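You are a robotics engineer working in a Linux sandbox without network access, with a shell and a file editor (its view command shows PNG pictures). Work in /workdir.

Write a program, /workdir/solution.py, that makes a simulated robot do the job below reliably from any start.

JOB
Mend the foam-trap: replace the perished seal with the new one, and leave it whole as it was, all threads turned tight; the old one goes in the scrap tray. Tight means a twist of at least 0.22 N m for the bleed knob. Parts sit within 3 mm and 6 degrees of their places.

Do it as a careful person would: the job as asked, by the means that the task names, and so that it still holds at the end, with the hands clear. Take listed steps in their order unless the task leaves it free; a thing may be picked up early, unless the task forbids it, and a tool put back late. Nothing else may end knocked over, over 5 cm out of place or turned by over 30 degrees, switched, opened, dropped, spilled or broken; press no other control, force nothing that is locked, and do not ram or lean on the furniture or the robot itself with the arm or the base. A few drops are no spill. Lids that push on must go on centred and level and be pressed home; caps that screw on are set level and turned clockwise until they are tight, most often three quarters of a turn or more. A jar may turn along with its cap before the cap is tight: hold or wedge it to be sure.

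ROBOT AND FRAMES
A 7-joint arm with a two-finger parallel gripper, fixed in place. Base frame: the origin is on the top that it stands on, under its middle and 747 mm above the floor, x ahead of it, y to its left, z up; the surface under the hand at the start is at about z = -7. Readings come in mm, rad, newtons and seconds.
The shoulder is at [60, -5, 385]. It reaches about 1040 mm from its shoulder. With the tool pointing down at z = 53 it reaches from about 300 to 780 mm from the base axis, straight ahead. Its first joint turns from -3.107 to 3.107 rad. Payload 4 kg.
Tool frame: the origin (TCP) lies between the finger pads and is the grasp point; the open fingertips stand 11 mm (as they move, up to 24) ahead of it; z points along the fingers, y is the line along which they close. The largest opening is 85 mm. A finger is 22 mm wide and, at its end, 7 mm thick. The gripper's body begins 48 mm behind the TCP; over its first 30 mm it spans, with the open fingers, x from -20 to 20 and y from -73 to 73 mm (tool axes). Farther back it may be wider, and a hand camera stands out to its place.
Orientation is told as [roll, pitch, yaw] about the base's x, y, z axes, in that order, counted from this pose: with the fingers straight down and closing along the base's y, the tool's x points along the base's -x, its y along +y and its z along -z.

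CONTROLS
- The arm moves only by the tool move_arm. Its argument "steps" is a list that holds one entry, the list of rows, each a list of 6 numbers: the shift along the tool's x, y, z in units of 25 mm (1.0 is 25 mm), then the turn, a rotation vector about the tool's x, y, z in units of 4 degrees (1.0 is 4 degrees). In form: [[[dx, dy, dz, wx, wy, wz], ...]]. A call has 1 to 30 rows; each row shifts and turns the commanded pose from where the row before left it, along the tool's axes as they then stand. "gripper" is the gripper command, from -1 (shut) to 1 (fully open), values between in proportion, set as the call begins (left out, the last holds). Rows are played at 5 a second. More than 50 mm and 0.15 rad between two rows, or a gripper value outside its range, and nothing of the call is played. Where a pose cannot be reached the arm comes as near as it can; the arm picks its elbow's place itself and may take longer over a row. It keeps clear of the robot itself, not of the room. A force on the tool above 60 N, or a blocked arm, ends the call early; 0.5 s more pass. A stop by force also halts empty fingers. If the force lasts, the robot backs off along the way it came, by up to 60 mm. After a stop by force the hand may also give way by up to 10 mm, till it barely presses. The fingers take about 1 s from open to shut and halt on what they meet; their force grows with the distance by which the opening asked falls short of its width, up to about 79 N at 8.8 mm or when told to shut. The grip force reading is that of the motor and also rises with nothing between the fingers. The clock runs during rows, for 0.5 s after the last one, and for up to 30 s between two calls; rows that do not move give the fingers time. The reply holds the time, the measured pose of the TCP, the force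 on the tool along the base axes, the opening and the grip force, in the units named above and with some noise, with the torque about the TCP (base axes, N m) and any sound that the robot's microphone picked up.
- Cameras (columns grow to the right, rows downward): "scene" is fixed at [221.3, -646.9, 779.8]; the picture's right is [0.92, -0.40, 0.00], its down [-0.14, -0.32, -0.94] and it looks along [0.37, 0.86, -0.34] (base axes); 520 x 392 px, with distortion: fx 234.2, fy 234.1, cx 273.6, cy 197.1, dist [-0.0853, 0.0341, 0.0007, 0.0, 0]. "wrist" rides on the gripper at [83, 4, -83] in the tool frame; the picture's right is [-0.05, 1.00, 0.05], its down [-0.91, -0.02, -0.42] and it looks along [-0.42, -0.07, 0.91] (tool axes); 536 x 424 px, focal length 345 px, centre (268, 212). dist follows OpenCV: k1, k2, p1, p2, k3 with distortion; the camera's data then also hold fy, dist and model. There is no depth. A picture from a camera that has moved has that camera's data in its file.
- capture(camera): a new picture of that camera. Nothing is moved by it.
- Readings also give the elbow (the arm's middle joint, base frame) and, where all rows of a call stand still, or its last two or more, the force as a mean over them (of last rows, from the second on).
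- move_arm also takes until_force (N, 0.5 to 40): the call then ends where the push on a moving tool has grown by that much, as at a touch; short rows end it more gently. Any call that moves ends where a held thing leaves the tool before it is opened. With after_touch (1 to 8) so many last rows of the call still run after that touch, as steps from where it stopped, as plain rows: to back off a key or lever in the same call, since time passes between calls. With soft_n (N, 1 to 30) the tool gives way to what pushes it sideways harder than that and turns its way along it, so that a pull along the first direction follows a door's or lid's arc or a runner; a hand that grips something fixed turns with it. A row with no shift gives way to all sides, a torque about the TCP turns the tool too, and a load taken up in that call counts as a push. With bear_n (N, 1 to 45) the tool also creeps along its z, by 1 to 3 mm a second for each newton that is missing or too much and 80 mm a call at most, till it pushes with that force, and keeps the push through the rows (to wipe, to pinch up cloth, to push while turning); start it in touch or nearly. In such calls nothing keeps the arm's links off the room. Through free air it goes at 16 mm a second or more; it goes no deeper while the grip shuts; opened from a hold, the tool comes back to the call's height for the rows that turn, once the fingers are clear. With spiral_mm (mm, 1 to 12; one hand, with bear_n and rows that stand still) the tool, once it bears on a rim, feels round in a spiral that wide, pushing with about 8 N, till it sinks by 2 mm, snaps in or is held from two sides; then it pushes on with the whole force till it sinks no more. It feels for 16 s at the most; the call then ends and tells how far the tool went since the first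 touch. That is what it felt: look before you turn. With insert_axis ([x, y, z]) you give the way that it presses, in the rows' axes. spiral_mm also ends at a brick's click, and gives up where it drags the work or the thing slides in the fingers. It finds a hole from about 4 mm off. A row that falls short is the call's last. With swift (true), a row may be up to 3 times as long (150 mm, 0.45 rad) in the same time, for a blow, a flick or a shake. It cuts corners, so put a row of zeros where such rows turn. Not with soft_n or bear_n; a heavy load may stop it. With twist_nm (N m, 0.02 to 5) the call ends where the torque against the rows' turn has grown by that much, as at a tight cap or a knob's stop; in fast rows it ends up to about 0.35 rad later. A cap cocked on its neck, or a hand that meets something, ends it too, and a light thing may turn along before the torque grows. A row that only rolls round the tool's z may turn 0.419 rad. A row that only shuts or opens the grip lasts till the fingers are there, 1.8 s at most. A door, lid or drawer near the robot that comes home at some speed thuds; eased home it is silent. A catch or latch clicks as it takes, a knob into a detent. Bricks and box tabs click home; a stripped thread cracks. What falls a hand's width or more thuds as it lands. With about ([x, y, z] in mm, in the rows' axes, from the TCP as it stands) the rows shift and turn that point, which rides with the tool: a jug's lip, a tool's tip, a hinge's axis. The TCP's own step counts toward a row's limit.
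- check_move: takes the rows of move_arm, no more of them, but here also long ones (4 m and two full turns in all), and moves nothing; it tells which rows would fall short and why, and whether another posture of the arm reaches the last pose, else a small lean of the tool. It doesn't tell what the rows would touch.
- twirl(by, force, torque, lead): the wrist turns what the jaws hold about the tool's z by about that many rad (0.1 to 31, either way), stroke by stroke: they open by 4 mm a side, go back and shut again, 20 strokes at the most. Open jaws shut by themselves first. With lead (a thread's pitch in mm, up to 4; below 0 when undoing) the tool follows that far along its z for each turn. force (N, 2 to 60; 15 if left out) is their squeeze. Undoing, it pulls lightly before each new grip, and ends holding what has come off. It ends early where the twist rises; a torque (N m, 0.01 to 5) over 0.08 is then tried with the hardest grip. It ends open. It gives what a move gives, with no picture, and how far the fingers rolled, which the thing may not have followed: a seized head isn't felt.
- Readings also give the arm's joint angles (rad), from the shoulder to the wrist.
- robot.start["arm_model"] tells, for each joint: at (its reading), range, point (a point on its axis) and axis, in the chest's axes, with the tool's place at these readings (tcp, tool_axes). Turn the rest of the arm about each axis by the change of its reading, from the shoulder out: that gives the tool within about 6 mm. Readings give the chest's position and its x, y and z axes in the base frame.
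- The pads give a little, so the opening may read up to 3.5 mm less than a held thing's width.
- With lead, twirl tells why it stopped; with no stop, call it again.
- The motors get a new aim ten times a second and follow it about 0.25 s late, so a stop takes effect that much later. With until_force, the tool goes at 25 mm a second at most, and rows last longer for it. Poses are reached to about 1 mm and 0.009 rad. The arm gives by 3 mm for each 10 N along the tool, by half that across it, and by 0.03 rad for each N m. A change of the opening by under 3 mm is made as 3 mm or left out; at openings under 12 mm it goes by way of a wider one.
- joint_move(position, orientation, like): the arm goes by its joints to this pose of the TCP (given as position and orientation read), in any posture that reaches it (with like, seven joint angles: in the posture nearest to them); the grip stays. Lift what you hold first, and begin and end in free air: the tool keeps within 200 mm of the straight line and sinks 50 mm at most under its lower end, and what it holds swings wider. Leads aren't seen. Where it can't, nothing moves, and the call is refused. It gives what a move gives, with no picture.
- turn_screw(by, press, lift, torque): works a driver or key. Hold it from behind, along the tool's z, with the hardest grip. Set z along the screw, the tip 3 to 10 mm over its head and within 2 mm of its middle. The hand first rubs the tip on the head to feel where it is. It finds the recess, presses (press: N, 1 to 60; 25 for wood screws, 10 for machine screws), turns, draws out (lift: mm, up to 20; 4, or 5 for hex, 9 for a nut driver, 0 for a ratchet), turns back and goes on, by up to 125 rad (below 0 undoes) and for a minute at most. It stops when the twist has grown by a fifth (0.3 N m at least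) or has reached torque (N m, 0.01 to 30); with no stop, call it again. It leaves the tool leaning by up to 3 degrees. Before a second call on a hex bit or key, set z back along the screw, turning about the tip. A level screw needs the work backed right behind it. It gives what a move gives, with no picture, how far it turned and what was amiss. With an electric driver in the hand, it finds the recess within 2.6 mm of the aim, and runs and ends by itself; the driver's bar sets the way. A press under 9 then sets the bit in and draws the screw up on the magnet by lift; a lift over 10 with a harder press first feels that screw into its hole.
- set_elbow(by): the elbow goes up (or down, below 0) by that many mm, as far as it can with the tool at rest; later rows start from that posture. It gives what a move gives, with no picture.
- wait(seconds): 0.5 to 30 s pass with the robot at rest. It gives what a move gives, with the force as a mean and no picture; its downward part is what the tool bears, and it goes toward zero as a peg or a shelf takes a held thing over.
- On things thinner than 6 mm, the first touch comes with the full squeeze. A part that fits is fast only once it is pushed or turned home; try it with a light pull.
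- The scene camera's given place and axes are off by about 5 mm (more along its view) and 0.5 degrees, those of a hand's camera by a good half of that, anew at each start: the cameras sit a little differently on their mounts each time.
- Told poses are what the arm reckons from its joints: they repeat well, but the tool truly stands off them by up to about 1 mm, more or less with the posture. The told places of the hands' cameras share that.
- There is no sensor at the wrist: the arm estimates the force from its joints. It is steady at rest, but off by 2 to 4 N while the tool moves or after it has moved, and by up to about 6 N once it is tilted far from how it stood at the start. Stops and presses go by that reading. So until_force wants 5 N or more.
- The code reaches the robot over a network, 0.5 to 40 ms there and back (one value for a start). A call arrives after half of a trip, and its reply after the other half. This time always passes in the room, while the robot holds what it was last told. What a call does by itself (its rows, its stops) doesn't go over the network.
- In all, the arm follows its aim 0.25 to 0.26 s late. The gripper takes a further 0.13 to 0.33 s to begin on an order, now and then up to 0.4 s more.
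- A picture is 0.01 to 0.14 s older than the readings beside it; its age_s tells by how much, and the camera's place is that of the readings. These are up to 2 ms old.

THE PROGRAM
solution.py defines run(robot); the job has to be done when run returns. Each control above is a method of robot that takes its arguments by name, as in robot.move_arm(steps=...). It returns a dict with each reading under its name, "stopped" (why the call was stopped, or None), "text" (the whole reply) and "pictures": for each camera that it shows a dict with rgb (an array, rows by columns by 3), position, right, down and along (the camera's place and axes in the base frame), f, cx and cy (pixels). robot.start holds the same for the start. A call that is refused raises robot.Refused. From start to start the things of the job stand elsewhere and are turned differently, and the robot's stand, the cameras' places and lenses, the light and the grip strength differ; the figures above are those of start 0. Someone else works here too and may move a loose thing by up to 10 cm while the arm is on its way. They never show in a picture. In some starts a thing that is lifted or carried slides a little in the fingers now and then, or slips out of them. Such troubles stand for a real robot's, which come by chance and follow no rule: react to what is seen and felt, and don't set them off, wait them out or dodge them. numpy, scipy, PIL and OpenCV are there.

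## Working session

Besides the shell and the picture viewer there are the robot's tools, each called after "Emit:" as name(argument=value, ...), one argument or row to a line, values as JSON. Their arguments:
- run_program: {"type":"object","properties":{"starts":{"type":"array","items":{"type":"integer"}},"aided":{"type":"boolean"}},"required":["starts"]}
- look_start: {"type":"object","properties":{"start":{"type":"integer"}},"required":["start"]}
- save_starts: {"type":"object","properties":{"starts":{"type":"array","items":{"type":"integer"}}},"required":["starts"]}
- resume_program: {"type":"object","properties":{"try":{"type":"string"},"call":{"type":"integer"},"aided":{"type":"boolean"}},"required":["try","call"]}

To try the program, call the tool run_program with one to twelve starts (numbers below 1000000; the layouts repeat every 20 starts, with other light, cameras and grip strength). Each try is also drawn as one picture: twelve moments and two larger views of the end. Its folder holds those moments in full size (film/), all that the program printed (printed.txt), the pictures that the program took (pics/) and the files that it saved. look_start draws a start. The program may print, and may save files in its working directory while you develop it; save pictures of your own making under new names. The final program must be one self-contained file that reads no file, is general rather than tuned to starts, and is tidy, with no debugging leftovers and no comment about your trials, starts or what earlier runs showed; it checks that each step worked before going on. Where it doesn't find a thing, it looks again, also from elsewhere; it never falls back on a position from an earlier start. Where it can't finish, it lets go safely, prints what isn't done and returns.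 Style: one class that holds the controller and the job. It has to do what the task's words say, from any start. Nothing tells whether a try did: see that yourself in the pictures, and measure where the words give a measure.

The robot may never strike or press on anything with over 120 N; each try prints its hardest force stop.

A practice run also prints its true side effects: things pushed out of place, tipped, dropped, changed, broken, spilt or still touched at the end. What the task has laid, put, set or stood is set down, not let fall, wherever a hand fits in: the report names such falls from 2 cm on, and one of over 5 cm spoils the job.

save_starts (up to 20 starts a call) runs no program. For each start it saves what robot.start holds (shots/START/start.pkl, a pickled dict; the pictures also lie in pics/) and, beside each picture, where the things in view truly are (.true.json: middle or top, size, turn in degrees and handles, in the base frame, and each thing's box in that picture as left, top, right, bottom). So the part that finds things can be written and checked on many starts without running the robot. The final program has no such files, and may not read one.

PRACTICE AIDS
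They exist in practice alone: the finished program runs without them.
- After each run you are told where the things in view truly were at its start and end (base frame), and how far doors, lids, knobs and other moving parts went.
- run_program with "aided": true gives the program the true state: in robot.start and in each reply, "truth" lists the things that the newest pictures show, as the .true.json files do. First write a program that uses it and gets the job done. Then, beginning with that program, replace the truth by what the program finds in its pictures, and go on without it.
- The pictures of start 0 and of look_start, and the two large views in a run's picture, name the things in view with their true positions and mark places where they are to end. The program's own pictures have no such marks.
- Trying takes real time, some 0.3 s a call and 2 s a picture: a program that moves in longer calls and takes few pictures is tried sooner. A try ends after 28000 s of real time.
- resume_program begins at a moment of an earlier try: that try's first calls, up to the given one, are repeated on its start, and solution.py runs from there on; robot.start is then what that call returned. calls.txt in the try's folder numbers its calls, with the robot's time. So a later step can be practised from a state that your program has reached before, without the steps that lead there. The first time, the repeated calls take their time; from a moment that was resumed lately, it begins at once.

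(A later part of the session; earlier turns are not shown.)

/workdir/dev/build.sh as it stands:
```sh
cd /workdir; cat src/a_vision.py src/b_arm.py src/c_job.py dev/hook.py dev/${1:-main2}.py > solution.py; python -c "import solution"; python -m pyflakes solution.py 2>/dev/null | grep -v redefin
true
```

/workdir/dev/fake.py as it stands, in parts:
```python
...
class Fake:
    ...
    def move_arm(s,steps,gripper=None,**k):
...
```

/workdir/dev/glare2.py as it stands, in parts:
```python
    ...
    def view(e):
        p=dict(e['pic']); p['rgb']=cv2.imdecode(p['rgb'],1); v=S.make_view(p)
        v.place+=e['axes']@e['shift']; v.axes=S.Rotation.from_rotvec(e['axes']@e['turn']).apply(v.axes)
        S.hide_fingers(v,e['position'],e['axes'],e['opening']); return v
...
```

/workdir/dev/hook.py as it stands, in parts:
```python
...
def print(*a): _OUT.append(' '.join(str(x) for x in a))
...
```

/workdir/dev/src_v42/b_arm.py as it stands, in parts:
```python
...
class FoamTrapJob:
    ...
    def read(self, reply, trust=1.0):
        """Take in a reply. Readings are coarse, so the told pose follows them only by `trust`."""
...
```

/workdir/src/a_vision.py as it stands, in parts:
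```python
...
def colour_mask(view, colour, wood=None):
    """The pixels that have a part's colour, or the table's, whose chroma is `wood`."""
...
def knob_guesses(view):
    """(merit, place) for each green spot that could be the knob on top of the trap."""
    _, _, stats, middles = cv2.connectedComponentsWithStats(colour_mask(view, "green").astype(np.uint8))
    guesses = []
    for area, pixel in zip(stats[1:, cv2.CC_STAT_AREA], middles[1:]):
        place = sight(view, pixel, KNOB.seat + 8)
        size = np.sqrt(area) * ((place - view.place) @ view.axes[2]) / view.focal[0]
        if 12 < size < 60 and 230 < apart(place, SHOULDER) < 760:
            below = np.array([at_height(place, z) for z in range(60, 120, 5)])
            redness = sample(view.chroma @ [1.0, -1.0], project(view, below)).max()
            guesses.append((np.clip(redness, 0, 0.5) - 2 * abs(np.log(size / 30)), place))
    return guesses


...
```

```bash
cd /workdir && cat src/c_job.py
```

```text
    def look_around(self, side, out, lean):
        return self.look_down(self.trap + out * level(azimuth(self.trap) + side), side, 400, lean)

    def survey(self):
        """Find the tray and the new seal, looking farther out if need be, and map the table."""
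        self.set_jaws(85)
        near = [self.look_around(side, 150, LEAN) for side in (1.75, 0, -1.75)]
        views = near + [self.look_around(side, 0, 0.0) for side in (-0.8, 0.8)]
        self.wood = table_chroma(near, self.trap)

        def found(some, axes=(UP,), least_score=0.28):
            return (self.spot_tray(some, self.trap, 480)
                    and self.spot(NEW_SEAL, some, self.trap, 480, axes, 0.5, least_score))

        if not (found(near) or found(views)):
            far = [self.look_around(side, 150, LEAN + 0.25) for side in (2.3, 1.4, 0.6, -0.6, -1.4, -2.3)]
            views += far
            if not (found(far) or found(views) or found(views, resting_axes(NEW_SEAL), 0.2)):
                raise RuntimeError("the new seal or the scrap tray was not found")
            self.unfold()
        cells, seal = grid(self.trap, MAP_REACH, CELL), self.loose[NEW_SEAL.name].place
        seen = bare_votes(views, cells, self.wood)[1] > 0.5
        known = ((apart(cells, self.trap) < 115) | (apart(cells, seal) < 35) | (self.off_tray(cells) < 25)
                 | ndimage.binary_fill_holes(seen) & ~seen)
        clutter = clutter_map(near, cells, self.wood) & clutter_map(views, cells, self.wood) & ~known
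        self.room = ndimage.distance_transform_edt(~ndimage.binary_opening(clutter, np.ones((3, 3)))) * CELL
        for view in views:
            hide(view, circle(seal + 6 * UP, 32))
        self.first_views = views

    def survey_again(self):
        """New views from the places of the first ones, without the trap."""
        self.set_jaws(85)
        views = [self.look_from(*first.pose) for first in self.first_views]
        for view in views:
            hide(view, np.vstack([circle(self.trap, 45), circle(self.trap + 200 * UP, 34)]))
        return views

    def off_tray(self, points):
        return tray_gap(points, self.tray.middle, self.tray.turn)

    def spot_tray(self, views, near, reach):
        tray = find_tray(views, near, reach, self.trap, self.wood)
        if tray.score > 0.33:
            self.tray = tray
        return tray.score > 0.33

    def spot(self, part, views, near, reach, axes, least_merit, least_score=0.1):
        """Look for a part at rest on the table or in the tray, and note its place if it is there.

        Where the place is all but known the outline is enough; a wider search wants the colour too.
        """
        places = grid(at_height(near, self.trap[2]), reach, 3.0 if reach > 150 else 1.4).reshape(-1, 3)
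        places[:, 2] += TRAY.floor * (self.off_tray(places) < 0)
        wide = reach > 50
        if wide:
            taken = [thing.place for thing in self.loose.values() if thing.part is not part]
            for other in taken + self.duds + [self.trap]:
                places = places[apart(places, other) > 30]
            if self.room is not None:
                fringe = circle(0, 36) if part in VIVID else np.zeros(3)
                places = places[self.room_at(places[:, None] + fringe).max(1) > part.radius]
            places = places[stands_out(part, views, places, self.wood)]
        thing = find_part(part, views, places, axes, self.wood, 0.3 * wide)
        found = thing.merit > least_merit and thing.score > least_score
        if found:
            self.loose[part.name] = thing
        return found

    def spot_again(self, thing):
        """Look for a part close to where it was; one that may have fallen, in every way it can lie."""
        part, views = thing.part, [self.look()]
        if thing.fallen:
            return any(self.spot(part, views, thing.place, reach, resting_axes(part), least_merit)
                       for reach, least_merit in ((4, 0.85), (15 + part.height / 4, 0.5)))
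        return any(self.spot(part, views, thing.place, reach, [UP], 0.66) for reach in (8, 120))

    def spot_on_rod(self, part, view, play=0.3, least_match=0.25):
        """How far over its seat a part is seen on the rod; None if it is not there.

        Glare can wash the colour out, so a very clear outline counts by itself.
        """
        feet = self.trap + np.outer(part.seat + np.arange(-3, 14, 0.5), UP)
        foot, _ = likeliest(part, [view], feet, UP, self.wood, 0.0)
        fit = fit_part(part, [view], foot, UP, shifts(play, play, 4))
        coloured = part is TUBE or colour_share(part, [view], fit.foot, UP, self.wood) > 0.2
        seen = fit.match > (least_match if coloured else 0.65)
        return fit.foot[2] - self.trap[2] - part.seat if seen else None

    def search(self, part):
        """Find a part again that is not where it was: on the rod, or anywhere on the table."""
        self.loose.pop(part.name, None)
        if part in self.stack:
            self.stack.remove(part)
        self.set_jaws(85)
        if self.spot_on_rod(part, self.look_down(self.trap, 1.2, 320), 2.0, 0.4) is not None:
            self.stack.append(part)
            return
        for _ in range(2):
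            views = self.survey_again()
            self.spot_tray(views, self.tray.middle, 150)
            changes = [news(*pair, self.trap[2]) for pair in zip(views, self.first_views)]
            if self.spot(part, changes, self.trap, 560, resting_axes(part), 0.31, least_score=0.06):
                return
            self.duds.clear()
        raise RuntimeError(f"the {part.name} is lost")

    # ------------------------------------------------------------ keeping clear

    def room_at(self, points):
        return sample(self.room, ((points - self.trap)[..., 1::-1] + MAP_REACH) / CELL)

    def balls(self, position, heading, lean, opening):
        """The hand at a pose, and what it holds, as balls in the base frame."""
        balls = hand_balls(opening)
        if self.held:
            radius, slide = self.held.part.radius, leeway(self.held.part) - 20
            balls = np.vstack([balls, np.append(self.held.foot + (radius - slide) * self.held.up, radius)])
        return np.column_stack([position + balls[:, :3] @ attitude(heading, lean).T, balls[:, 3]])

    def gaps(self, balls, target=None):
        """How far each ball is beside and above each thing: first the clutter, then the known
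        things other than a part that is reached for."""
        middles = balls[..., :3]
        things = [(self.room_at(middles), CLUTTER_HEIGHT),
                  (np.abs(self.off_tray(middles)), TRAY.height)]
        tiers = BODY + [(part.radius, part.seat + part.height) for part in self.stack]
        things += [(apart(middles, self.trap) - radius, top) for radius, top in tiers]
        things += [(apart(middles, thing.place) - thing.part.radius, thing.part.height)
                   for thing in self.loose.values() if thing.part is not target]
        rise = middles[..., 2] - self.trap[2]
        return np.array([(beside, rise - top) for beside, top in things]).swapaxes(0, 1) - balls[..., 3]

    def awkwardness(self, part, pose, width, entry):
        """How cramped the hand is at a pose and how strained the arm, coming from `entry` above."""
        position, heading, lean = pose
        gaps = self.gaps(np.vstack([self.balls(*pose, opening) for opening in (width, gape(width))]), part)
        cramp = (max(0.0, 30 - gaps[0, 0].min()) / 22) ** 2
        if apart(position, self.trap) > 25:
            cramp += (max(0.0, 12 - gaps.max(0)[1:].min()) / 10) ** 2
        if abs(lean) < 0.2:
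            turn = 0.3 * abs(wrap(heading - azimuth(position)))
        else:
            turn = 0.08 * abs(self.unwound(position, heading) - self.heading)
        path = self.route(position + entry * UP, heading, lean) + [pose]
        carried_high = self.held is not None and path[0][0][2] >= HIGH
        return 1.5 * self.strain(path) + turn + cramp + carried_high

    def best_grip(self, part, place, axis, entry):
        """The least awkward grip; one that only fetches the part has to be better by far."""
        grips = [working_grip(part, azimuth(place) + side) for side in SIDES if axis[2] > 0.5]
        if part not in self.stack:
            grips += makeshift_grips(part, axis)
        for grip in grips:
            misses = sum(abs(wrap(miss.heading - grip.heading)) + abs(miss.lean - grip.lean) < 0.3
                         for miss in self.misses)
            grip.cost = 1.5 * (grip.makeshift * grip.up[2] + misses) + self.awkwardness(
                part, (place + grip.tcp, grip.heading, grip.lean), grip.width, entry)
        return min(grips, key=lambda grip: grip.cost)

    def best_heading(self, foot, entry):
        """The cost and heading with which best to bring the held part down on `foot`, leaving it handy."""
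        def cost(heading):
            part, pose = self.held.part, self.carry_pose(foot, heading)
            axis = attitude(*pose[1:]) @ self.held.axis
            later = self.best_grip(part, foot, axis, entry).cost if axis[2] < 0.5 else 0.0
            return self.awkwardness(part, pose, self.held.width, entry) + later

        return min((cost(heading), heading) for heading in azimuth(foot) + SIDES)

    def free_spots(self):
        """Places near the trap and in easy reach, the best first, each with the room that it lacks."""
        spots = grid(self.trap, 320, 10).reshape(-1, 3)
        gaps = [self.room_at(spots) - 130, apart(spots, self.trap) - 175, self.off_tray(spots) - 90,
                90 - np.abs(apart(spots, SHOULDER) - 520)]
        gaps += [apart(spots, thing.place) - 115 for thing in self.loose.values()]
        gaps += [apart(spots, dud) - 80 for dud in self.duds]
        lack = (apart(spots, self.trap) / 110) ** 4 - np.minimum(gaps, 0).sum(0)
        for _ in range(4):
            best = lack.argmin()
            yield spots[best], lack[best]
            lack[apart(spots, spots[best]) < 80] = np.inf

    def route(self, goal, heading, lean):
        """The corners of a path over what is in the way: a low one, unless the arm would strain."""
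        places = np.linspace(at_height(self.aim, 0), at_height(goal, 0), 25)
        poses = list(zip(places, np.linspace(self.heading, self.unwound(goal, heading), 25),
                         np.linspace(self.lean, lean, 25)))
        beside, above = self.gaps(np.array([self.balls(*pose, self.opening) for pose in poses]))
        needed = ((beside < 12) * (12 - above)).max((0, 2))
        heights = np.maximum(np.linspace(self.aim[2], goal[2], 25), needed)
        if not self.held:
            heights = np.maximum(heights, min(heights.max(), 200))
        corners = [0]
        while corners[-1] < 24:
            ahead = np.arange(corners[-1] + 1, 25)
            slopes = (heights[ahead] - heights[corners[-1]] - 4) / (ahead - corners[-1])
            corners.append(ahead[slopes.argmax()])
        low = [(at_height(places[i], heights[i]), *poses[i][1:]) for i in corners]
        low = low[int(heights[0] == self.aim[2]):] + [(goal, heading, lean)] * int(heights[-1] > goal[2])
        high = [(at_height(places[i], HIGH), *poses[i][1:]) for i in (0, 24)] + [(goal, heading, lean)]
        effort = self.strain(low)
        return high if effort > 0.7 and self.strain(high) < effort - 0.2 else low

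    def travel(self, *pose):
        """Go to a pose clear of everything, feeling the way where the map leaves no room for the
        hand. If the arm falls short, it backs off, unfolds and goes once more."""
        cramped = self.gaps(self.balls(*pose, self.opening))[0, 0].min() < 0
        for _ in range(2):
            for corner in self.route(*pose):
                last = (self.aim, self.heading, self.lean)
                if not self.move(*corner, **({"until_force": 15} if cramped else {})):
                    break
            else:
                return
            self.move(*last)
            self.move(at_height(self.aim, max(self.aim[2], HIGH)))
            self.unfold()
        raise InterruptedError("the arm does not reach where it has to")

    # ------------------------------------------------------------ taking a part

    def close_on(self, part, place, grip):
        """Come down round a part from right above it, and close on it."""
        self.misses.append(grip)
        self.move(place + grip.tcp, step=5.0, until_force=10)
        if (self.position - place - grip.tcp)[2] > 4:
            raise InterruptedError("the fingers met something on their way to it")
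        self.set_jaws(grip.width - part.squeeze)
        if self.grip_force < 16:
            self.set_jaws(grip.width - part.squeeze - 3)
        self.note_grip(part, place, grip)
        self.misses.clear()

    def note_grip(self, part, place, grip):
        if not self.grips(grip.width):
            raise InterruptedError("the fingers missed it")
        self.held = Record(part=part, width=grip.width, makeshift=grip.makeshift,
                           axis=grip.axis @ self.aim_axes, up=unit(grip.up @ self.aim_axes * [1, 0, 1]),
                           foot=(place + grip.foot - self.aim) @ self.aim_axes * [1, 0, 1])

    def inspect_grip(self):
        """See how the held part sits, and tell whether it has slid or tipped between the pads.

        One picture tells a shift across the line of sight well, but depth and tip poorly: those
        are taken from it only where the part has plainly moved.
        """
        part, views = self.held.part, [self.look()]
        foot, axis, sideways = self.held_foot(), self.axes @ self.held.up, self.axes[:, 1]
        ray = unit(foot + part.height * axis - views[0].place)
        across = np.cross(sideways, ray)
        freedoms = np.array([[*2 * across, 0, 0, 0], [*sideways, 0, 0, 0], [*3 * ray, 0, 0, 0],
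                             [0, 0, 0, *sideways / 40]])

        def guess(tip):
            tipped = Rotation.from_rotvec(tip * sideways).apply(axis)
            middle = foot + (part.hold + 8) * (axis - tipped) - (leeway(part) - 20) / 2 * UP
            feet = grid(middle, 7 + 0.35 * leeway(part), 0.8, across, ray)
            return (*likeliest(part, views, feet, tipped, self.wood, 0.0), tipped)

        fit = fit_part(part, views, guess(0.0)[0], axis, freedoms[:3])
        if fit.match < 0.5 or abs((fit.foot - foot) @ across) > 2:
            start, _, tipped = max(map(guess, np.radians(np.arange(-12, 13, 3))), key=lambda found: found[1])
            other = fit_part(part, views, start, tipped, freedoms)
            if other.match > fit.match + 0.2:
                fit = other
        if fit.match < 0.3:
            return False
        slide = (fit.foot - foot) @ across
        moved = abs(slide) > 2 or abs((fit.foot - foot) @ ray) > 4.5 or norm(fit.axis - axis) > 0.07
        if not moved:
            fit.foot, fit.axis = foot + slide * across, axis
        self.held.foot = (fit.foot - self.position) @ self.axes * [1, 0, 1]
        self.held.up = unit(fit.axis @ self.axes * [1, 0, 1])
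        return moved or abs(slide) > 1.2

    def carry_pose(self, foot, heading):
        """The hand's pose that stands the held part upright on `foot`."""
        lean = np.arctan2(self.held.up[0], -self.held.up[2])
        return foot - attitude(heading, lean) @ self.held.foot, heading, lean

    def held_foot(self):
        return self.position + self.axes @ self.held.foot

    def held_height(self):
        """How high over the table the held part's foot is."""
        return self.held_foot()[2] - self.trap[2]

    def lift_clear(self):
        """Raise the held part till it is higher than the rod."""
        return self.move(self.aim + (ROD_TOP + leeway(self.held.part) - self.held_height()) * UP, step=10)

    def reach_knob(self, grip):
        """Set the open fingers round the knob; tells how far over its seat that is seen."""
        rise = self.spot_on_rod(KNOB, self.look())
        for side in (0.5, -0.5):
            if rise is None:
                self.move(self.aim, grip.heading + side)
                rise = self.spot_on_rod(KNOB, self.look())
        if rise is None:
            raise InterruptedError("it is not on the rod")
        self.move(self.trap + (KNOB.seat + rise) * UP + grip.tcp, grip.heading, 0.0, step=15)
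        return rise

    def unscrew(self, grip):
        """Turn the knob till it comes off its thread."""
        for _ in range(9):
            self.reach_knob(grip)
            stop = self.read(self.robot.twirl(by=-20, force=50, torque=2 * TIGHT, lead=-THREAD.pitch))
            if "come off" in stop:
                self.note_grip(KNOB, self.position - grip.tcp, grip)
                return
        raise RuntimeError("the bleed knob does not come off")

    def take_off(self, part):
        """Draw the topmost part off the rod."""
        place, entry = self.trap + part.seat * UP, ROD_TOP + 25 - part.seat - part.hold
        self.set_jaws(gape(2 * part.radius))
        grip = self.best_grip(part, place, UP, entry)
        self.travel(place + grip.tcp + entry * UP, grip.heading, grip.lean)
        if part is KNOB:
            self.unscrew(grip)
        else:
            self.close_on(part, place, grip)
        if not self.lift_clear():
            raise InterruptedError("it sticks on the rod")
        self.stack.remove(part)
        if part is KNOB:
            self.move(self.aim, grip.heading)    # unscrewing leaves the wrist wound up

    def pick_up(self, part):
        """Take a part from the table, once a look from right above finds it under the fingers.
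        One that has fallen over is first turned and set down again until it stands."""
        for _ in range(12):
            thing = self.loose[part.name]
            entry = 22 + (max(part.height, 2 * part.radius) if thing.fallen else part.height - part.hold)
            grip = self.best_grip(part, thing.place, thing.axis, entry)
            self.set_jaws(gape(grip.width))
            self.travel(thing.place + grip.tcp + entry * UP, grip.heading, grip.lean)
            if not self.spot_again(thing):
                self.duds.append(thing.place)
                self.search(part)
                continue
            seen = self.loose[part.name]
            if apart(seen.place, thing.place) < 6 and norm(seen.axis - thing.axis) < 0.25:
                self.move(seen.place + grip.tcp + (entry - 12) * UP)
                self.close_on(part, seen.place, grip)
                del self.loose[part.name]
                self.duds.clear()
                if not grip.makeshift:
                    self.move(self.aim + (leeway(part) + 10) * UP, step=15)
                    return
                self.move(self.aim + 70 * UP, step=15)
                self.park(part)
        raise RuntimeError(f"the {part.name} could not be picked up")

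    # ------------------------------------------------------------ putting a part

    def let_go(self):
        """Open the fingers and draw them up clear of the part."""
        held, self.held = self.held, None
        self.set_jaws(gape(held.width))
        self.move(self.aim + (held.part.height - held.part.hold + 22) * UP, step=15)

    def set_down(self, part, place):
        """Lower the held part till it stands, let go, and see that it stays.

        One that lands early has met something or has slid in the fingers; a second place tells which.
        """
        makeshift = self.held.makeshift
        landed = not self.move(at_height(self.aim, place[2]), step=2.5, until_force=6)
        early = (self.held_foot() - place)[2]
        if not landed or early > (25 if makeshift else 14):
            self.held.foot -= landed * early * self.held.up
            self.duds.append(place)
            raise InterruptedError("it found no footing")
        self.let_go()
        if not self.spot_again(Record(part=part, place=place, fallen=makeshift)):
            raise InterruptedError("it did not stay where it was put")

    def park(self, part):
        options = []
        for place, lack in self.free_spots():
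            cost, heading = self.best_heading(place, 45)
            options.append((cost + lack / 40, heading, place))
            if cost < 1.2:
                break
        _, heading, place = min(options, key=lambda option: option[0])
        self.travel(*self.carry_pose(place + 45 * UP, heading))
        self.set_down(part, place)

    def set_aside(self):
        """Lift the held part clear of wherever it is, and park it."""
        part = self.held.part
        self.lift_clear()
        if part in self.stack:
            self.stack.remove(part)
        self.park(part)

    def scrap(self, part):
        """Lay a part in the tray, once a look from right above finds the tray under it."""
        for _ in range(4):
            place = self.tray.middle + TRAY.floor * UP
            _, heading = self.best_heading(place, 45)
            for above in (45, 150):
                self.travel(*self.carry_pose(place + above * UP, heading))
                if self.spot_tray([self.look()], place, 130):
                    break
            else:
                break
            if apart(self.tray.middle, place) < 10:
                self.set_down(part, place)
                return
        self.tray.score = 0.0
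        raise InterruptedError("the scrap tray is not where it was")

    def slide_down(self, rest):
        """Lower the held part over the rod's tip and along it; tell whether it stops at `rest`."""
        for depth, step, force in ((ROD_TOP - 9, 2.0, 9), (rest + 10, 5.0, 16), (rest - 12, 2.0, 12)):
            way = depth - self.held_height()
            if way < -1 and not self.move(self.aim + way * UP, step=step, until_force=force):
                return self.held_height() < rest + self.held.part.slack
        return False

    def thread_bites(self):
        """Start the held knob on its thread, and tell by a light pull whether that has taken."""
        foot, heading = self.aim + self.aim_axes @ self.held.foot, self.heading
        self.move(*self.carry_pose(foot, heading - 1.0))
        if not self.move(self.aim + 7 * UP, step=1.5, until_force=10):
            return True
        self.move(*self.carry_pose(foot + 3 * UP, heading))
        return False

    def fit(self, part):
        """Thread a part onto the rod and down to its seat, feeling round wherever it catches."""
        rest = part.seat + (THREAD.length if part is KNOB else 0)
        _, heading = self.best_heading(self.trap + rest * UP, ROD_TOP + leeway(part) - rest)
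        self.travel(*self.carry_pose(self.trap + (ROD_TOP + leeway(part)) * UP, heading))
        self.inspect_grip()
        self.move(*self.carry_pose(self.trap + (ROD_TOP + 6) * UP, heading), step=5, until_force=10)
        caught, nudges = np.inf, []
        while not (self.slide_down(rest) and (part is not KNOB or self.thread_bites())):
            afresh = self.held_height() < caught - 4
            if afresh:
                caught = self.held_height()
                nudges = list(np.diff([np.zeros(3), *circle(0, 1.1, 6), *circle(0, 2.2, 11)], axis=0))
            self.move(self.aim + 4 * UP)
            if afresh and self.inspect_grip():
                self.move(*self.carry_pose(self.trap + self.held_height() * UP, heading))
            elif nudges:
                self.move(self.aim + nudges.pop(0))
            else:
                raise InterruptedError("it does not go down to its seat")
        self.let_go()
        self.stack.append(part)
        seen = fit_part(part, [self.look()], self.trap + rest * UP, UP, shifts(1.5, 1.5, 0.3))
        self.move(at_height(self.aim, max(self.aim[2], self.trap[2] + ROD_TOP + 45)), step=20)
        if seen.match < 0.25 and self.spot_on_rod(part, self.look(), 1.5) is None:
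            raise InterruptedError("it is not seen on its seat")

    def tighten(self):
        """Turn the knob down till it takes the twist and is seen to sit on the top plate."""
        grip, twist = working_grip(KNOB, azimuth(self.trap)), 0.0
        for _ in range(9):
            if self.reach_knob(grip) < 2.5 and twist > TIGHT / 2:
                self.set_jaws(gape(grip.width))
                return
            stop = self.read(self.robot.twirl(by=20, force=30, torque=TIGHT, lead=THREAD.pitch))
            slipped = re.search(r"at about ([\d.]+) N m", stop)
            twist = float(slipped[1]) if slipped else TIGHT * ("rose to the torque" in stop)
        raise InterruptedError("it does not turn tight")

    def screw_on(self, part):
        self.fit(part)
        self.tighten()

    # ------------------------------------------------------------ the job

    def transfer(self, part, put):
        """Take a part and put it somewhere; after a setback, find it and start afresh."""
        aside = False
        for _ in range(8):
            try:
                if aside:
                    self.set_aside()
                    if put == self.park:
                        return
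                if not (self.tray.score or self.spot_tray(self.survey_again(), self.trap, 480)):
                    raise RuntimeError("the scrap tray is lost")
                (self.take_off if part in self.stack else self.pick_up)(part)
                put(part)
                return
            except InterruptedError as setback:
                print(f"The {part.name}: {setback}; trying again.")
                aside = self.held is not None
                if not aside:
                    self.search(part)
                thing = self.loose.get(part.name)
                if part is OLD_SEAL and thing and self.off_tray(thing.place) < -10:
                    return
        raise RuntimeError(f"the {part.name} could not be put in its place")

    def prepare(self, tries=2):
        """Find and measure the things; if that fails, start afresh."""
        self.camera_shift, self.camera_turn = np.zeros(3), np.zeros(3)
        try:
            self.find_trap()
            self.calibrate()
            self.survey()
        except RuntimeError as setback:
            if tries == 1:
                raise
            print(f"Looking round: {setback}; trying again.")
            self.withdraw()
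            self.set_jaws(85)
            self.prepare(tries - 1)

    def mend(self):
        """Do the whole job; where that fails, let go safely and tell what is left."""
        steps = [(part, self.park, "taken off") for part in (KNOB, PLATE, TUBE, FLOAT)]
        steps += [(OLD_SEAL, self.scrap, "put in the scrap tray")]
        steps += [(part, self.fit, "fitted") for part in (NEW_SEAL, FLOAT, TUBE, PLATE)]
        steps += [(KNOB, self.screw_on, "screwed tight")]
        try:
            self.prepare()
            while steps:
                self.transfer(*steps[0][:2])
                steps.pop(0)
            print("The foam-trap is mended.")
        except (RuntimeError, self.robot.Refused) as trouble:
            print(f"Stopped: {trouble}.")
            print("Not done:", ", ".join(f"{part.name} {result}" for part, _, result in steps))
        self.withdraw()

    def withdraw(self):
        """Set down what the fingers still hold, and take the hand up out of the way."""
        with suppress(InterruptedError, RuntimeError):
            if self.held:
                self.set_aside()
        with suppress(InterruptedError):
            if self.held:
                self.move(self.aim - (self.held_height() + 10) * UP, step=4.0, until_force=8)
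                self.let_go()
        self.move(at_height(self.aim, max(self.aim[2], HIGH)))


def run(robot):
    FoamTrapJob(robot).mend()
```

```bash
cd /workdir && python - <<'E'
p='src/a_vision.py'
s=open(p).read()
def rep(o,n):
    global s
    assert s.count(o)==1,o
    s=s.replace(o,n)
rep('''    _, _, stats, middles = cv2.connectedComponentsWithStats(colour_mask(view, "green").astype(np.uint8))
''','''    vivid = colour_mask(view, "green") & (view.chroma[..., 0] < -0.15)
    _, _, stats, middles = cv2.connectedComponentsWithStats(vivid.astype(np.uint8))
''')
open(p,'w').write(s)
E
cat src/a_vision.py src/b_arm.py src/c_job.py > solution.py && python -c "import ast;ast.parse(open('solution.py').read())" && python -m pyflakes solution.py; cat dev/chk2.py; ls
```

```text
import glob,json,cv2,numpy as np
T={112:(30,414,-4,277,664),113:(354,290,-9,538,204),114:(426,190,-3,756,115),115:(350,210,-7,625,61),116:(374,166,-1,711,167),117:(429,200,-10,701,164),
118:(270,569,-7,289,331),119:(584,176,-2,410,89),120:(415,131,-7,594,191),121:(297,369,-4,535,475),122:(398,291,-10,637,436),123:(440,267,-3,689,307)}
ims=[]
for s,(x,y,z,tx,ty) in T.items():
    run='runs/028_start%d'%s
    fs=sorted(glob.glob(run+'/pics/*_wrist.png')); J=[json.load(open(f[:-4]+'.json')) for f in fs]
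    P=np.array([j['position'] for j in J]); A=np.array([j['along'] for j in J])
    ks=range(20,len(fs))
    near=[k for k in ks if np.hypot(P[k,0]-x,P[k,1]-y)<70 and P[k,2]<260 and A[k,2]<-0.97][0]
    tray=[k for k in range(20,near) if np.hypot(P[k,0]-tx,P[k,1]-ty)<60 and P[k,2]<220 and A[k,2]<-0.97][-1]
    for i in (tray,near):
        im=cv2.resize(cv2.imread(fs[i]),(268,212),interpolation=cv2.INTER_AREA); cv2.putText(im,run[-3:]+' '+fs[i][-13:-10],(3,14),0,0.5,(255,255,255),1); ims.append(im)
cv2.imwrite('dev/t2.png',np.vstack([np.hstack(ims[i:i+6]) for i in range(0,len(ims),6)]))
print('ok')
dev
pics
runs
shots
solution.py
src
start0
python3.13: No module named pyflakes
```

Emit:
run_program(
  starts=[1018,2007,2008,2009,2010,2011,2013,2014,2015,2018,2038,2012],
)

```text
start 1018: the program ran to its end; ended at 718 s after 231 calls; force stops 0; side effects: none; picture: runs/043_start1018/film.png
truly, at the start (base frame, mm): seal middle [257.0, 453.0, -1.0], turned -63.0 degrees; float middle [270.0, 569.0, 84.0], turned -84.0 degrees; sight tube middle [270.0, 569.0, 98.0], turned -84.0 degrees; top plate middle [270.0, 569.0, 156.0], turned -84.0 degrees; bleed knob middle [270.0, 569.0, 178.0], turned -5.0 degrees; perished seal middle [270.0, 569.0, 57.0], turned -84.0 degrees; scrap tray top [290.0, 331.0, -3.0], turned 10.0 degrees
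truly, at the end (base frame, mm): float middle [269.0, 569.0, 84.0], turned 176.0 degrees; sight tube middle [270.0, 570.0, 98.0], turned -83.0 degrees; top plate middle [270.0, 569.0, 156.0], turned -84.0 degrees; bleed knob middle [270.0, 569.0, 176.0], turned 156.0 degrees; perished seal middle [292.0, 331.0, 3.0], turned -156.0 degrees; scrap tray top [290.0, 331.0, -3.0], turned 10.0 degrees; scrap tray middle [290.0, 331.0, 6.0], turned 10.0 degrees
The foam-trap is mended.

start 2007: the program ran to its end; ended at 758 s after 226 calls; force stops 0; side effects: none; picture: runs/043_start2007/film.png
truly, at the start (base frame, mm): seal middle [535.0, 301.0, -1.0], turned 42.0 degrees; float middle [399.0, 179.0, 84.0], turned 9.0 degrees; sight tube middle [399.0, 179.0, 98.0], turned 9.0 degrees; top plate middle [399.0, 179.0, 156.0], turned 9.0 degrees; bleed knob middle [399.0, 179.0, 176.0], turned 9.0 degrees; perished seal middle [399.0, 179.0, 57.0], turned 9.0 degrees; scrap tray top [642.0, 260.0, -3.0], turned -71.0 degrees
truly, at the end (base frame, mm): float middle [398.0, 179.0, 84.0], turned -6.0 degrees; sight tube middle [398.0, 179.0, 98.0], turned 9.0 degrees; top plate middle [399.0, 180.0, 156.0], turned -20.0 degrees; bleed knob middle [399.0, 179.0, 176.0], turned -118.0 degrees; perished seal middle [643.0, 263.0, 3.0], turned 48.0 degrees; scrap tray top [642.0, 260.0, -3.0], turned -71.0 degrees
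The foam-trap is mended.

start 2008: the program ran to its end; ended at 773 s after 230 calls; force stops 0; side effects: none; picture: runs/043_start2008/film.png
truly, at the start (base frame, mm): seal middle [-10.0, -534.0, 4.0], turned 32.0 degrees; float middle [132.0, -331.0, 89.0], turned -94.0 degrees; sight tube middle [132.0, -331.0, 103.0], turned -94.0 degrees; top plate middle [132.0, -331.0, 161.0], turned -94.0 degrees; bleed knob middle [132.0, -331.0, 181.0], turned -94.0 degrees; scrap tray top [156.0, -657.0, 2.0], turned -123.0 degrees
truly, at the end (base frame, mm): float middle [131.0, -331.0, 89.0], turned -95.0 degrees; sight tube middle [132.0, -332.0, 103.0], turned -94.0 degrees; top plate middle [132.0, -331.0, 161.0], turned -109.0 degrees; bleed knob middle [132.0, -331.0, 181.0], turned 150.0 degrees; perished seal middle [157.0, -655.0, 8.0], turned -56.0 degrees; scrap tray top [156.0, -659.0, 2.0], turned -123.0 degrees
The foam-trap is mended.

start 2009: the program ran to its end; ended at 740 s after 224 calls; force stops 0; side effects: none; picture: runs/043_start2009/film.png
truly, at the start (base frame, mm): seal middle [671.0, -25.0, -2.0], turned 150.0 degrees; float middle [442.0, 81.0, 83.0], turned -11.0 degrees; sight tube middle [442.0, 81.0, 97.0], turned -11.0 degrees; top plate middle [442.0, 81.0, 155.0], turned -11.0 degrees; bleed knob middle [442.0, 81.0, 174.0], turned -11.0 degrees; perished seal middle [442.0, 81.0, 56.0], turned -11.0 degrees; scrap tray top [633.0, 110.0, -4.0], turned 127.0 degrees
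truly, at the end (base frame, mm): float middle [442.0, 81.0, 83.0], turned -10.0 degrees; sight tube middle [442.0, 80.0, 97.0], turned -11.0 degrees; top plate middle [442.0, 80.0, 155.0], turned -9.0 degrees; bleed knob middle [442.0, 81.0, 175.0], turned -151.0 degrees; perished seal middle [633.0, 116.0, 2.0], turned 3.0 degrees; scrap tray top [634.0, 111.0, -4.0], turned 127.0 degrees; scrap tray middle [634.0, 111.0, 4.0], turned 127.0 degrees; leaflet middle [205.0, 301.0, 124.0], turned -9.0 degrees
The foam-trap is mended.

start 2010: the program ran to its end; ended at 787 s after 264 calls; force stops 0; side effects: none; picture: runs/043_start2010/film.png
truly, at the start (base frame, mm): seal middle [567.0, -94.0, 0.0], turned -70.0 degrees; float middle [483.0, 45.0, 85.0], turned -7.0 degrees; sight tube middle [483.0, 45.0, 99.0], turned -7.0 degrees; top plate middle [483.0, 45.0, 157.0], turned -7.0 degrees; bleed knob middle [483.0, 45.0, 177.0], turned 122.0 degrees; perished seal middle [483.0, 45.0, 58.0], turned -7.0 degrees; scrap tray top [782.0, -43.0, -2.0], turned 23.0 degrees
truly, at the end (base frame, mm): seal middle [484.0, 46.0, 58.0], turned -162.0 degrees; float middle [484.0, 46.0, 85.0], turned -10.0 degrees; sight tube middle [484.0, 46.0, 99.0], turned -7.0 degrees; top plate middle [484.0, 45.0, 157.0], turned -7.0 degrees; bleed knob middle [483.0, 45.0, 177.0], turned 169.0 degrees; perished seal middle [783.0, -42.0, 4.0], turned 55.0 degrees; scrap tray top [783.0, -43.0, -2.0], turned 23.0 degrees
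The foam-trap is mended.

start 2011: the program ran to its end; ended at 760 s after 240 calls; force stops 0; side effects: none; picture: runs/043_start2011/film.png
truly, at the start (base frame, mm): seal middle [566.0, 222.0, -2.0], turned -99.0 degrees; float middle [413.0, 346.0, 83.0], turned 12.0 degrees; sight tube middle [413.0, 346.0, 97.0], turned 12.0 degrees; top plate middle [413.0, 346.0, 155.0], turned 12.0 degrees; bleed knob middle [413.0, 346.0, 176.0], turned -164.0 degrees; perished seal middle [413.0, 346.0, 56.0], turned 12.0 degrees; scrap tray top [626.0, 398.0, -4.0], turned 6.0 degrees; leaflet middle [205.0, 484.0, 125.0], turned 18.0 degrees
truly, at the end (base frame, mm): seal middle [413.0, 347.0, 56.0], turned -6.0 degrees; float middle [412.0, 347.0, 83.0], turned 12.0 degrees; sight tube middle [414.0, 347.0, 97.0], turned 12.0 degrees; top plate middle [413.0, 346.0, 155.0], turned 12.0 degrees; bleed knob middle [413.0, 346.0, 175.0], turned -146.0 degrees; perished seal middle [626.0, 399.0, 2.0], turned -54.0 degrees; scrap tray top [627.0, 398.0, -4.0], turned 6.0 degrees; leaflet middle [205.0, 484.0, 125.0], turned 18.0 degrees; scrap tray middle [627.0, 398.0, 5.0], turned 6.0 degrees
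The foam-trap is mended.

start 2013: the program ran to its end; ended at 792 s after 246 calls; force stops 0; side effects: none; picture: runs/043_start2013/film.png
truly, at the start (base frame, mm): seal middle [494.0, 361.0, -3.0], turned -137.0 degrees; float middle [354.0, 290.0, 82.0], turned 10.0 degrees; sight tube middle [354.0, 290.0, 96.0], turned 10.0 degrees; top plate middle [354.0, 290.0, 154.0], turned 10.0 degrees; bleed knob middle [354.0, 290.0, 174.0], turned 142.0 degrees; perished seal middle [354.0, 290.0, 55.0], turned 10.0 degrees; scrap tray top [538.0, 204.0, -5.0], turned -164.0 degrees; scrap tray middle [538.0, 204.0, 4.0], turned -164.0 degrees
truly, at the end (base frame, mm): float middle [354.0, 290.0, 82.0], turned -63.0 degrees; sight tube middle [354.0, 291.0, 96.0], turned 11.0 degrees; top plate middle [355.0, 291.0, 154.0], turned 10.0 degrees; bleed knob middle [354.0, 290.0, 174.0], turned -153.0 degrees; perished seal middle [538.0, 204.0, 1.0], turned -42.0 degrees; scrap tray top [538.0, 204.0, -5.0], turned -164.0 degrees; scrap tray middle [538.0, 204.0, 4.0], turned -164.0 degrees
The foam-trap is mended.

start 2014: the program ran to its end; ended at 760 s after 254 calls; force stops 0; side effects: none; picture: runs/043_start2014/film.png
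truly, at the start (base frame, mm): seal middle [594.0, 129.0, 3.0], turned 1.0 degrees; float middle [426.0, 190.0, 88.0], turned -8.0 degrees; sight tube middle [426.0, 190.0, 102.0], turned -8.0 degrees; top plate middle [426.0, 190.0, 160.0], turned -8.0 degrees; bleed knob middle [426.0, 190.0, 182.0], turned -9.0 degrees; perished seal middle [426.0, 190.0, 61.0], turned -8.0 degrees; scrap tray top [756.0, 115.0, 1.0], turned -13.0 degrees
truly, at the end (base frame, mm): float middle [426.0, 189.0, 88.0], turned -9.0 degrees; sight tube middle [426.0, 189.0, 102.0], turned -8.0 degrees; top plate middle [426.0, 189.0, 160.0], turned -9.0 degrees; bleed knob middle [426.0, 190.0, 180.0], turned -127.0 degrees; perished seal middle [753.0, 117.0, 7.0], turned 31.0 degrees; scrap tray top [756.0, 115.0, 1.0], turned -13.0 degrees
The foam-trap is mended.

start 2015: the program ran to its end; ended at 771 s after 246 calls; force stops 0; side effects: none; picture: runs/043_start2015/film.png
truly, at the start (base frame, mm): seal middle [425.0, 69.0, -1.0], turned 97.0 degrees; float middle [350.0, 210.0, 84.0], turned -4.0 degrees; sight tube middle [350.0, 210.0, 98.0], turned -4.0 degrees; top plate middle [350.0, 210.0, 156.0], turned -4.0 degrees; bleed knob middle [350.0, 210.0, 176.0], turned -4.0 degrees; perished seal middle [350.0, 210.0, 57.0], turned -4.0 degrees; scrap tray top [624.0, 61.0, -3.0], turned -36.0 degrees; leaflet middle [154.0, 433.0, 125.0], turned 3.0 degrees
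truly, at the end (base frame, mm): float middle [349.0, 210.0, 84.0], turned -5.0 degrees; sight tube middle [350.0, 210.0, 98.0], turned -4.0 degrees; top plate middle [349.0, 210.0, 156.0], turned -1.0 degrees; bleed knob middle [350.0, 210.0, 176.0], turned -135.0 degrees; perished seal middle [626.0, 61.0, 3.0], turned -109.0 degrees; scrap tray top [625.0, 61.0, -3.0], turned -36.0 degrees; leaflet middle [154.0, 433.0, 125.0], turned 3.0 degrees
The foam-trap is mended.

start 2018: the program ran to its end; ended at 833 s after 284 calls; force stops 0; side effects: none; picture: runs/043_start2018/film.png
truly, at the start (base frame, mm): seal middle [257.0, 453.0, -1.0], turned -63.0 degrees; float middle [270.0, 569.0, 84.0], turned -84.0 degrees; sight tube middle [270.0, 569.0, 98.0], turned -84.0 degrees; top plate middle [270.0, 569.0, 156.0], turned -84.0 degrees; bleed knob middle [270.0, 569.0, 178.0], turned -5.0 degrees; perished seal middle [270.0, 569.0, 57.0], turned -84.0 degrees; scrap tray top [290.0, 331.0, -3.0], turned 10.0 degrees; scrap tray middle [290.0, 331.0, 6.0], turned 10.0 degrees
truly, at the end (base frame, mm): float middle [269.0, 569.0, 84.0], turned -98.0 degrees; sight tube middle [270.0, 569.0, 98.0], turned -84.0 degrees; top plate middle [270.0, 568.0, 156.0], turned -33.0 degrees; bleed knob middle [270.0, 569.0, 176.0], turned 148.0 degrees; perished seal middle [292.0, 332.0, 3.0], turned 176.0 degrees; scrap tray top [290.0, 331.0, -3.0], turned 10.0 degrees; scrap tray middle [290.0, 331.0, 6.0], turned 10.0 degrees
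The foam-trap is mended.

start 2038: the program ran to its end; ended at 736 s after 240 calls; force stops 0; side effects: none; picture: runs/043_start2038/film.png
truly, at the start (base frame, mm): seal middle [257.0, 453.0, -1.0], turned -63.0 degrees; float middle [270.0, 569.0, 84.0], turned -84.0 degrees; sight tube middle [270.0, 569.0, 98.0], turned -84.0 degrees; top plate middle [270.0, 569.0, 156.0], turned -84.0 degrees; bleed knob middle [270.0, 569.0, 178.0], turned -5.0 degrees; perished seal middle [270.0, 569.0, 57.0], turned -84.0 degrees; scrap tray top [290.0, 331.0, -3.0], turned 10.0 degrees
truly, at the end (base frame, mm): float middle [271.0, 570.0, 84.0], turned -83.0 degrees; sight tube middle [270.0, 569.0, 98.0], turned -83.0 degrees; top plate middle [269.0, 569.0, 156.0], turned -84.0 degrees; bleed knob middle [270.0, 569.0, 176.0], turned 127.0 degrees; perished seal middle [289.0, 335.0, 3.0], turned -140.0 degrees; scrap tray top [290.0, 331.0, -3.0], turned 10.0 degrees; scrap tray middle [290.0, 331.0, 6.0], turned 10.0 degrees
The foam-trap is mended.

start 2012: the program ran to its end; ended at 624 s after 85 calls; force stops 0; side effects: none; picture: runs/043_start2012/film.png
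truly, at the start (base frame, mm): seal middle [144.0, 574.0, 2.0], turned -63.0 degrees; float middle [31.0, 414.0, 87.0], turned 57.0 degrees; sight tube middle [31.0, 414.0, 101.0], turned 57.0 degrees; top plate middle [31.0, 414.0, 159.0], turned 57.0 degrees; bleed knob middle [31.0, 414.0, 180.0], turned 160.0 degrees; perished seal middle [31.0, 414.0, 60.0], turned 57.0 degrees; scrap tray top [277.0, 664.0, 0.0], turned 12.0 degrees; leaflet middle [-287.0, 356.0, 128.0], turned 60.0 degrees
truly, at the end (base frame, mm): seal middle [144.0, 574.0, 2.0], turned -63.0 degrees; float middle [31.0, 414.0, 87.0], turned 57.0 degrees; sight tube middle [31.0, 414.0, 101.0], turned 57.0 degrees; top plate middle [31.0, 414.0, 159.0], turned 57.0 degrees; bleed knob middle [31.0, 414.0, 186.0], turned 101.0 degrees; perished seal middle [31.0, 414.0, 60.0], turned 57.0 degrees; scrap tray top [277.0, 664.0, 0.0], turned 12.0 degrees; leaflet middle [-287.0, 356.0, 128.0], turned 60.0 degrees
The bleed knob: it left the fingers; trying again.
Stopped: the bleed knob does not come off.
Not done: bleed knob taken off, top plate taken off, sight tube taken off, float taken off, perished seal put in the scrap tray, new seal fitted, float fitted, sight tube fitted, top plate fitted, bleed knob screwed tight
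```

```bash
cd /workdir && ls runs/043_start2012 && sed -n 40,90p runs/043_start2012/calls.txt | cut -c1-420
```

```text
calls.txt
film
film.png
pics
printed.txt
solution.py
40 73.3 s capture
41 74.5 s move_arm
42 141.2 s twirl
43 141.2 s capture
44 147.8 s move_arm
45 148.9 s move_arm
46 215.2 s twirl
47 215.2 s capture
48 221.8 s move_arm
49 223.0 s move_arm
50 234.0 s twirl
51 235.2 s move_arm
52 236.7 s move_arm
53 237.9 s move_arm
54 243.0 s move_arm
55 243.0 s capture
56 244.4 s move_arm
57 247.4 s move_arm
58 247.5 s capture
59 248.4 s move_arm
60 288.2 s twirl
61 288.2 s capture
62 290.6 s move_arm
63 330.1 s twirl
64 330.1 s capture
65 332.5 s move_arm
66 371.7 s twirl
67 371.7 s capture
68 374.1 s move_arm
69 412.9 s twirl
70 412.9 s capture
71 415.3 s move_arm
72 454.8 s twirl
73 454.8 s capture
74 457.2 s move_arm
75 497.5 s twirl
76 497.5 s capture
77 499.9 s move_arm
78 539.1 s twirl
79 539.1 s capture
80 541.5 s move_arm
81 581.0 s twirl
82 581.0 s capture
83 583.4 s move_arm
84 622.6 s twirl
85 624.1 s move_arm
```

View /workdir/runs/043_start2012/film.png

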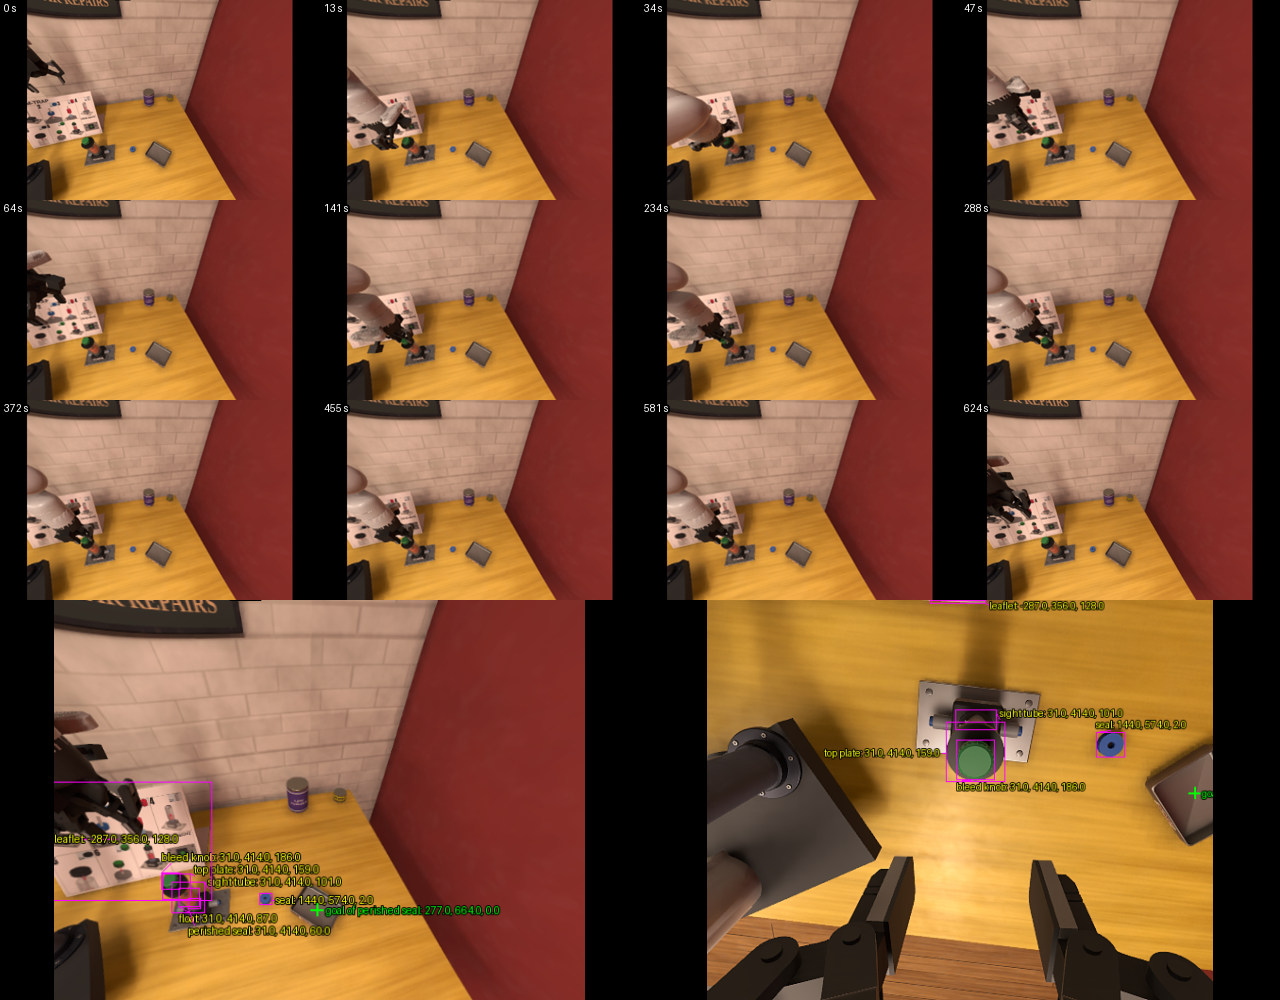

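```bash
cd /workdir && cp solution.py dev/final_v43.py && rm -rf dev/src_v43 && cp -r src dev/src_v43 && cat > solution.py <<'E'
def run(robot):
    r = robot.twirl(by=-6, force=50, torque=2.0, lead=-1.25)
    print(r["text"])
    print(r["stopped"])
E
```

```text
(no output)
```

Emit:
resume_program(
  try="043_start2012",
  call=59,
)

```text
start 2012: the program ran to its end; ended at 288 s after 1 calls; force stops 0; side effects: none; picture: runs/044_start2012/film.png
truly, at the start (base frame, mm): seal middle [144.0, 574.0, 2.0], turned -63.0 degrees; float middle [31.0, 414.0, 87.0], turned 57.0 degrees; sight tube middle [31.0, 414.0, 101.0], turned 57.0 degrees; top plate middle [31.0, 414.0, 159.0], turned 57.0 degrees; bleed knob middle [31.0, 414.0, 180.0], turned 160.0 degrees; perished seal middle [31.0, 414.0, 60.0], turned 57.0 degrees; scrap tray top [277.0, 664.0, 0.0], turned 12.0 degrees; leaflet middle [-287.0, 356.0, 128.0], turned 60.0 degrees
truly, at the end (base frame, mm): seal middle [144.0, 574.0, 2.0], turned -63.0 degrees; float middle [31.0, 414.0, 87.0], turned 57.0 degrees; sight tube middle [31.0, 414.0, 101.0], turned 57.0 degrees; top plate middle [31.0, 414.0, 159.0], turned 57.0 degrees; bleed knob middle [31.0, 414.0, 186.0], turned 101.0 degrees; perished seal middle [31.0, 414.0, 60.0], turned 57.0 degrees; scrap tray top [277.0, 664.0, 0.0], turned 12.0 degrees; leaflet middle [-287.0, 356.0, 128.0], turned 60.0 degrees; scrap tray middle [277.0, 664.0, 8.0], turned 12.0 degrees
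t: 288.1
position: [31.1, 413.5, 204.0]
orientation: [-0.002, 0.002, -0.504]
wrist_force: [-0.9, 0.6, 1.1]
mean force: [-0.85, 0.62, 1.16]
moment: [-0.01, -0.11, -0.09]
gripper_width: 47.2
finger_force: 0.0
joint angles: [1.162, 0.635, -0.698, 1.888, 0.546, 0.817, 0.487]
elbow: [164.0, 222.9, 726.0]
chest position: [0.1, 0.0, 384.8]
chest axes: [[1.0, 0.0, 0.0], [0.0, 1.0, 0.0], [0.0, 0.0, 1.0]]
fingers rolled: -3.892
strokes: 4
stopped: it turns too hard, or the strokes slip, at about 1.90 N m
it turns too hard, or the strokes slip, at about 1.90 N m
```

```bash
cd /workdir && cat > solution.py <<'E'
def show(tag, r):
    print(tag, r["t"], r["position"], r["orientation"], r["wrist_force"], r["moment"], r["gripper_width"], r["finger_force"], r.get("fingers rolled"), r["stopped"])
def run(robot):
    show("start", robot.start)
    show("twirl", robot.twirl(by=-20, force=50, torque=2.0, lead=-1.25))
    show("lift", robot.move_arm(steps=[[[0,0,-0.33,0,0,0]]*3]))
    show("still", robot.move_arm(steps=[[[0,0,0,0,0,0]]*3]))
E
python - <<'E'
import glob,cv2,numpy as np
fs=sorted(glob.glob('/workdir/runs/043_start2012/pics/*_wrist.png'))
print(len(fs), [f[-13:-10] for f in fs])
ims=[cv2.imread(f) for f in fs[16:22]]
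cv2.imwrite('/workdir/dev/t2.png',np.vstack([np.hstack(ims[:3]),np.hstack(ims[3:6])]))
E
```

```text
29 ['000', '004', '006', '009', '011', '014', '016', '019', '021', '024', '026', '036', '039', '041', '044', '046', '050', '054', '060', '069', '073', '077', '081', '085', '089', '093', '097', '101', '105']
```

Emit:
resume_program(
  try="043_start2012",
  call=49,
)

```text
start 2012: the program ran to its end; ended at 236 s after 3 calls; force stops 0; side effects: fob knob is still touched; picture: runs/045_start2012/film.png
truly, at the start (base frame, mm): seal middle [144.0, 574.0, 2.0], turned -63.0 degrees; float middle [31.0, 414.0, 87.0], turned 57.0 degrees; sight tube middle [31.0, 414.0, 101.0], turned 57.0 degrees; top plate middle [31.0, 414.0, 159.0], turned 57.0 degrees; bleed knob middle [31.0, 414.0, 180.0], turned 160.0 degrees; perished seal middle [31.0, 414.0, 60.0], turned 57.0 degrees; scrap tray top [277.0, 664.0, 0.0], turned 12.0 degrees; leaflet middle [-287.0, 356.0, 128.0], turned 60.0 degrees
truly, at the end (base frame, mm): seal middle [144.0, 574.0, 2.0], turned -63.0 degrees; float middle [31.0, 414.0, 87.0], turned 57.0 degrees; sight tube middle [31.0, 414.0, 101.0], turned 57.0 degrees; top plate middle [31.0, 414.0, 159.0], turned 57.0 degrees; bleed knob middle [31.0, 414.0, 216.0], turned 100.0 degrees; perished seal middle [31.0, 414.0, 60.0], turned 57.0 degrees; scrap tray top [277.0, 664.0, 0.0], turned 12.0 degrees; leaflet middle [-287.0, 356.0, 128.0], turned 60.0 degrees; scrap tray middle [277.0, 664.0, 8.0], turned 12.0 degrees
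start 223.0 [30.6, 414.1, 202.7] [0.003, 0.002, -1.503] [0.2, -0.4, 0.7] [0.13, -0.05, -0.04] 46.0 0.0 None None
twirl 234.0 [30.4, 414.1, 208.7] [0.002, -0.005, 2.341] [0.4, -1.0, -0.4] [0.2, 0.0, -0.18] 32.0 94.7 -3.84 it has come off its thread and is still held
lift 235.2 [30.4, 414.2, 233.8] [0.002, -0.005, 2.341] [0.3, -0.4, -0.8] [0.08, -0.08, -0.11] 32.0 10.5 None None
still 236.3 [30.3, 414.2, 233.6] [0.002, -0.005, 2.341] [0.4, -0.4, -0.7] [0.07, -0.07, -0.11] 32.0 94.8 None None
```

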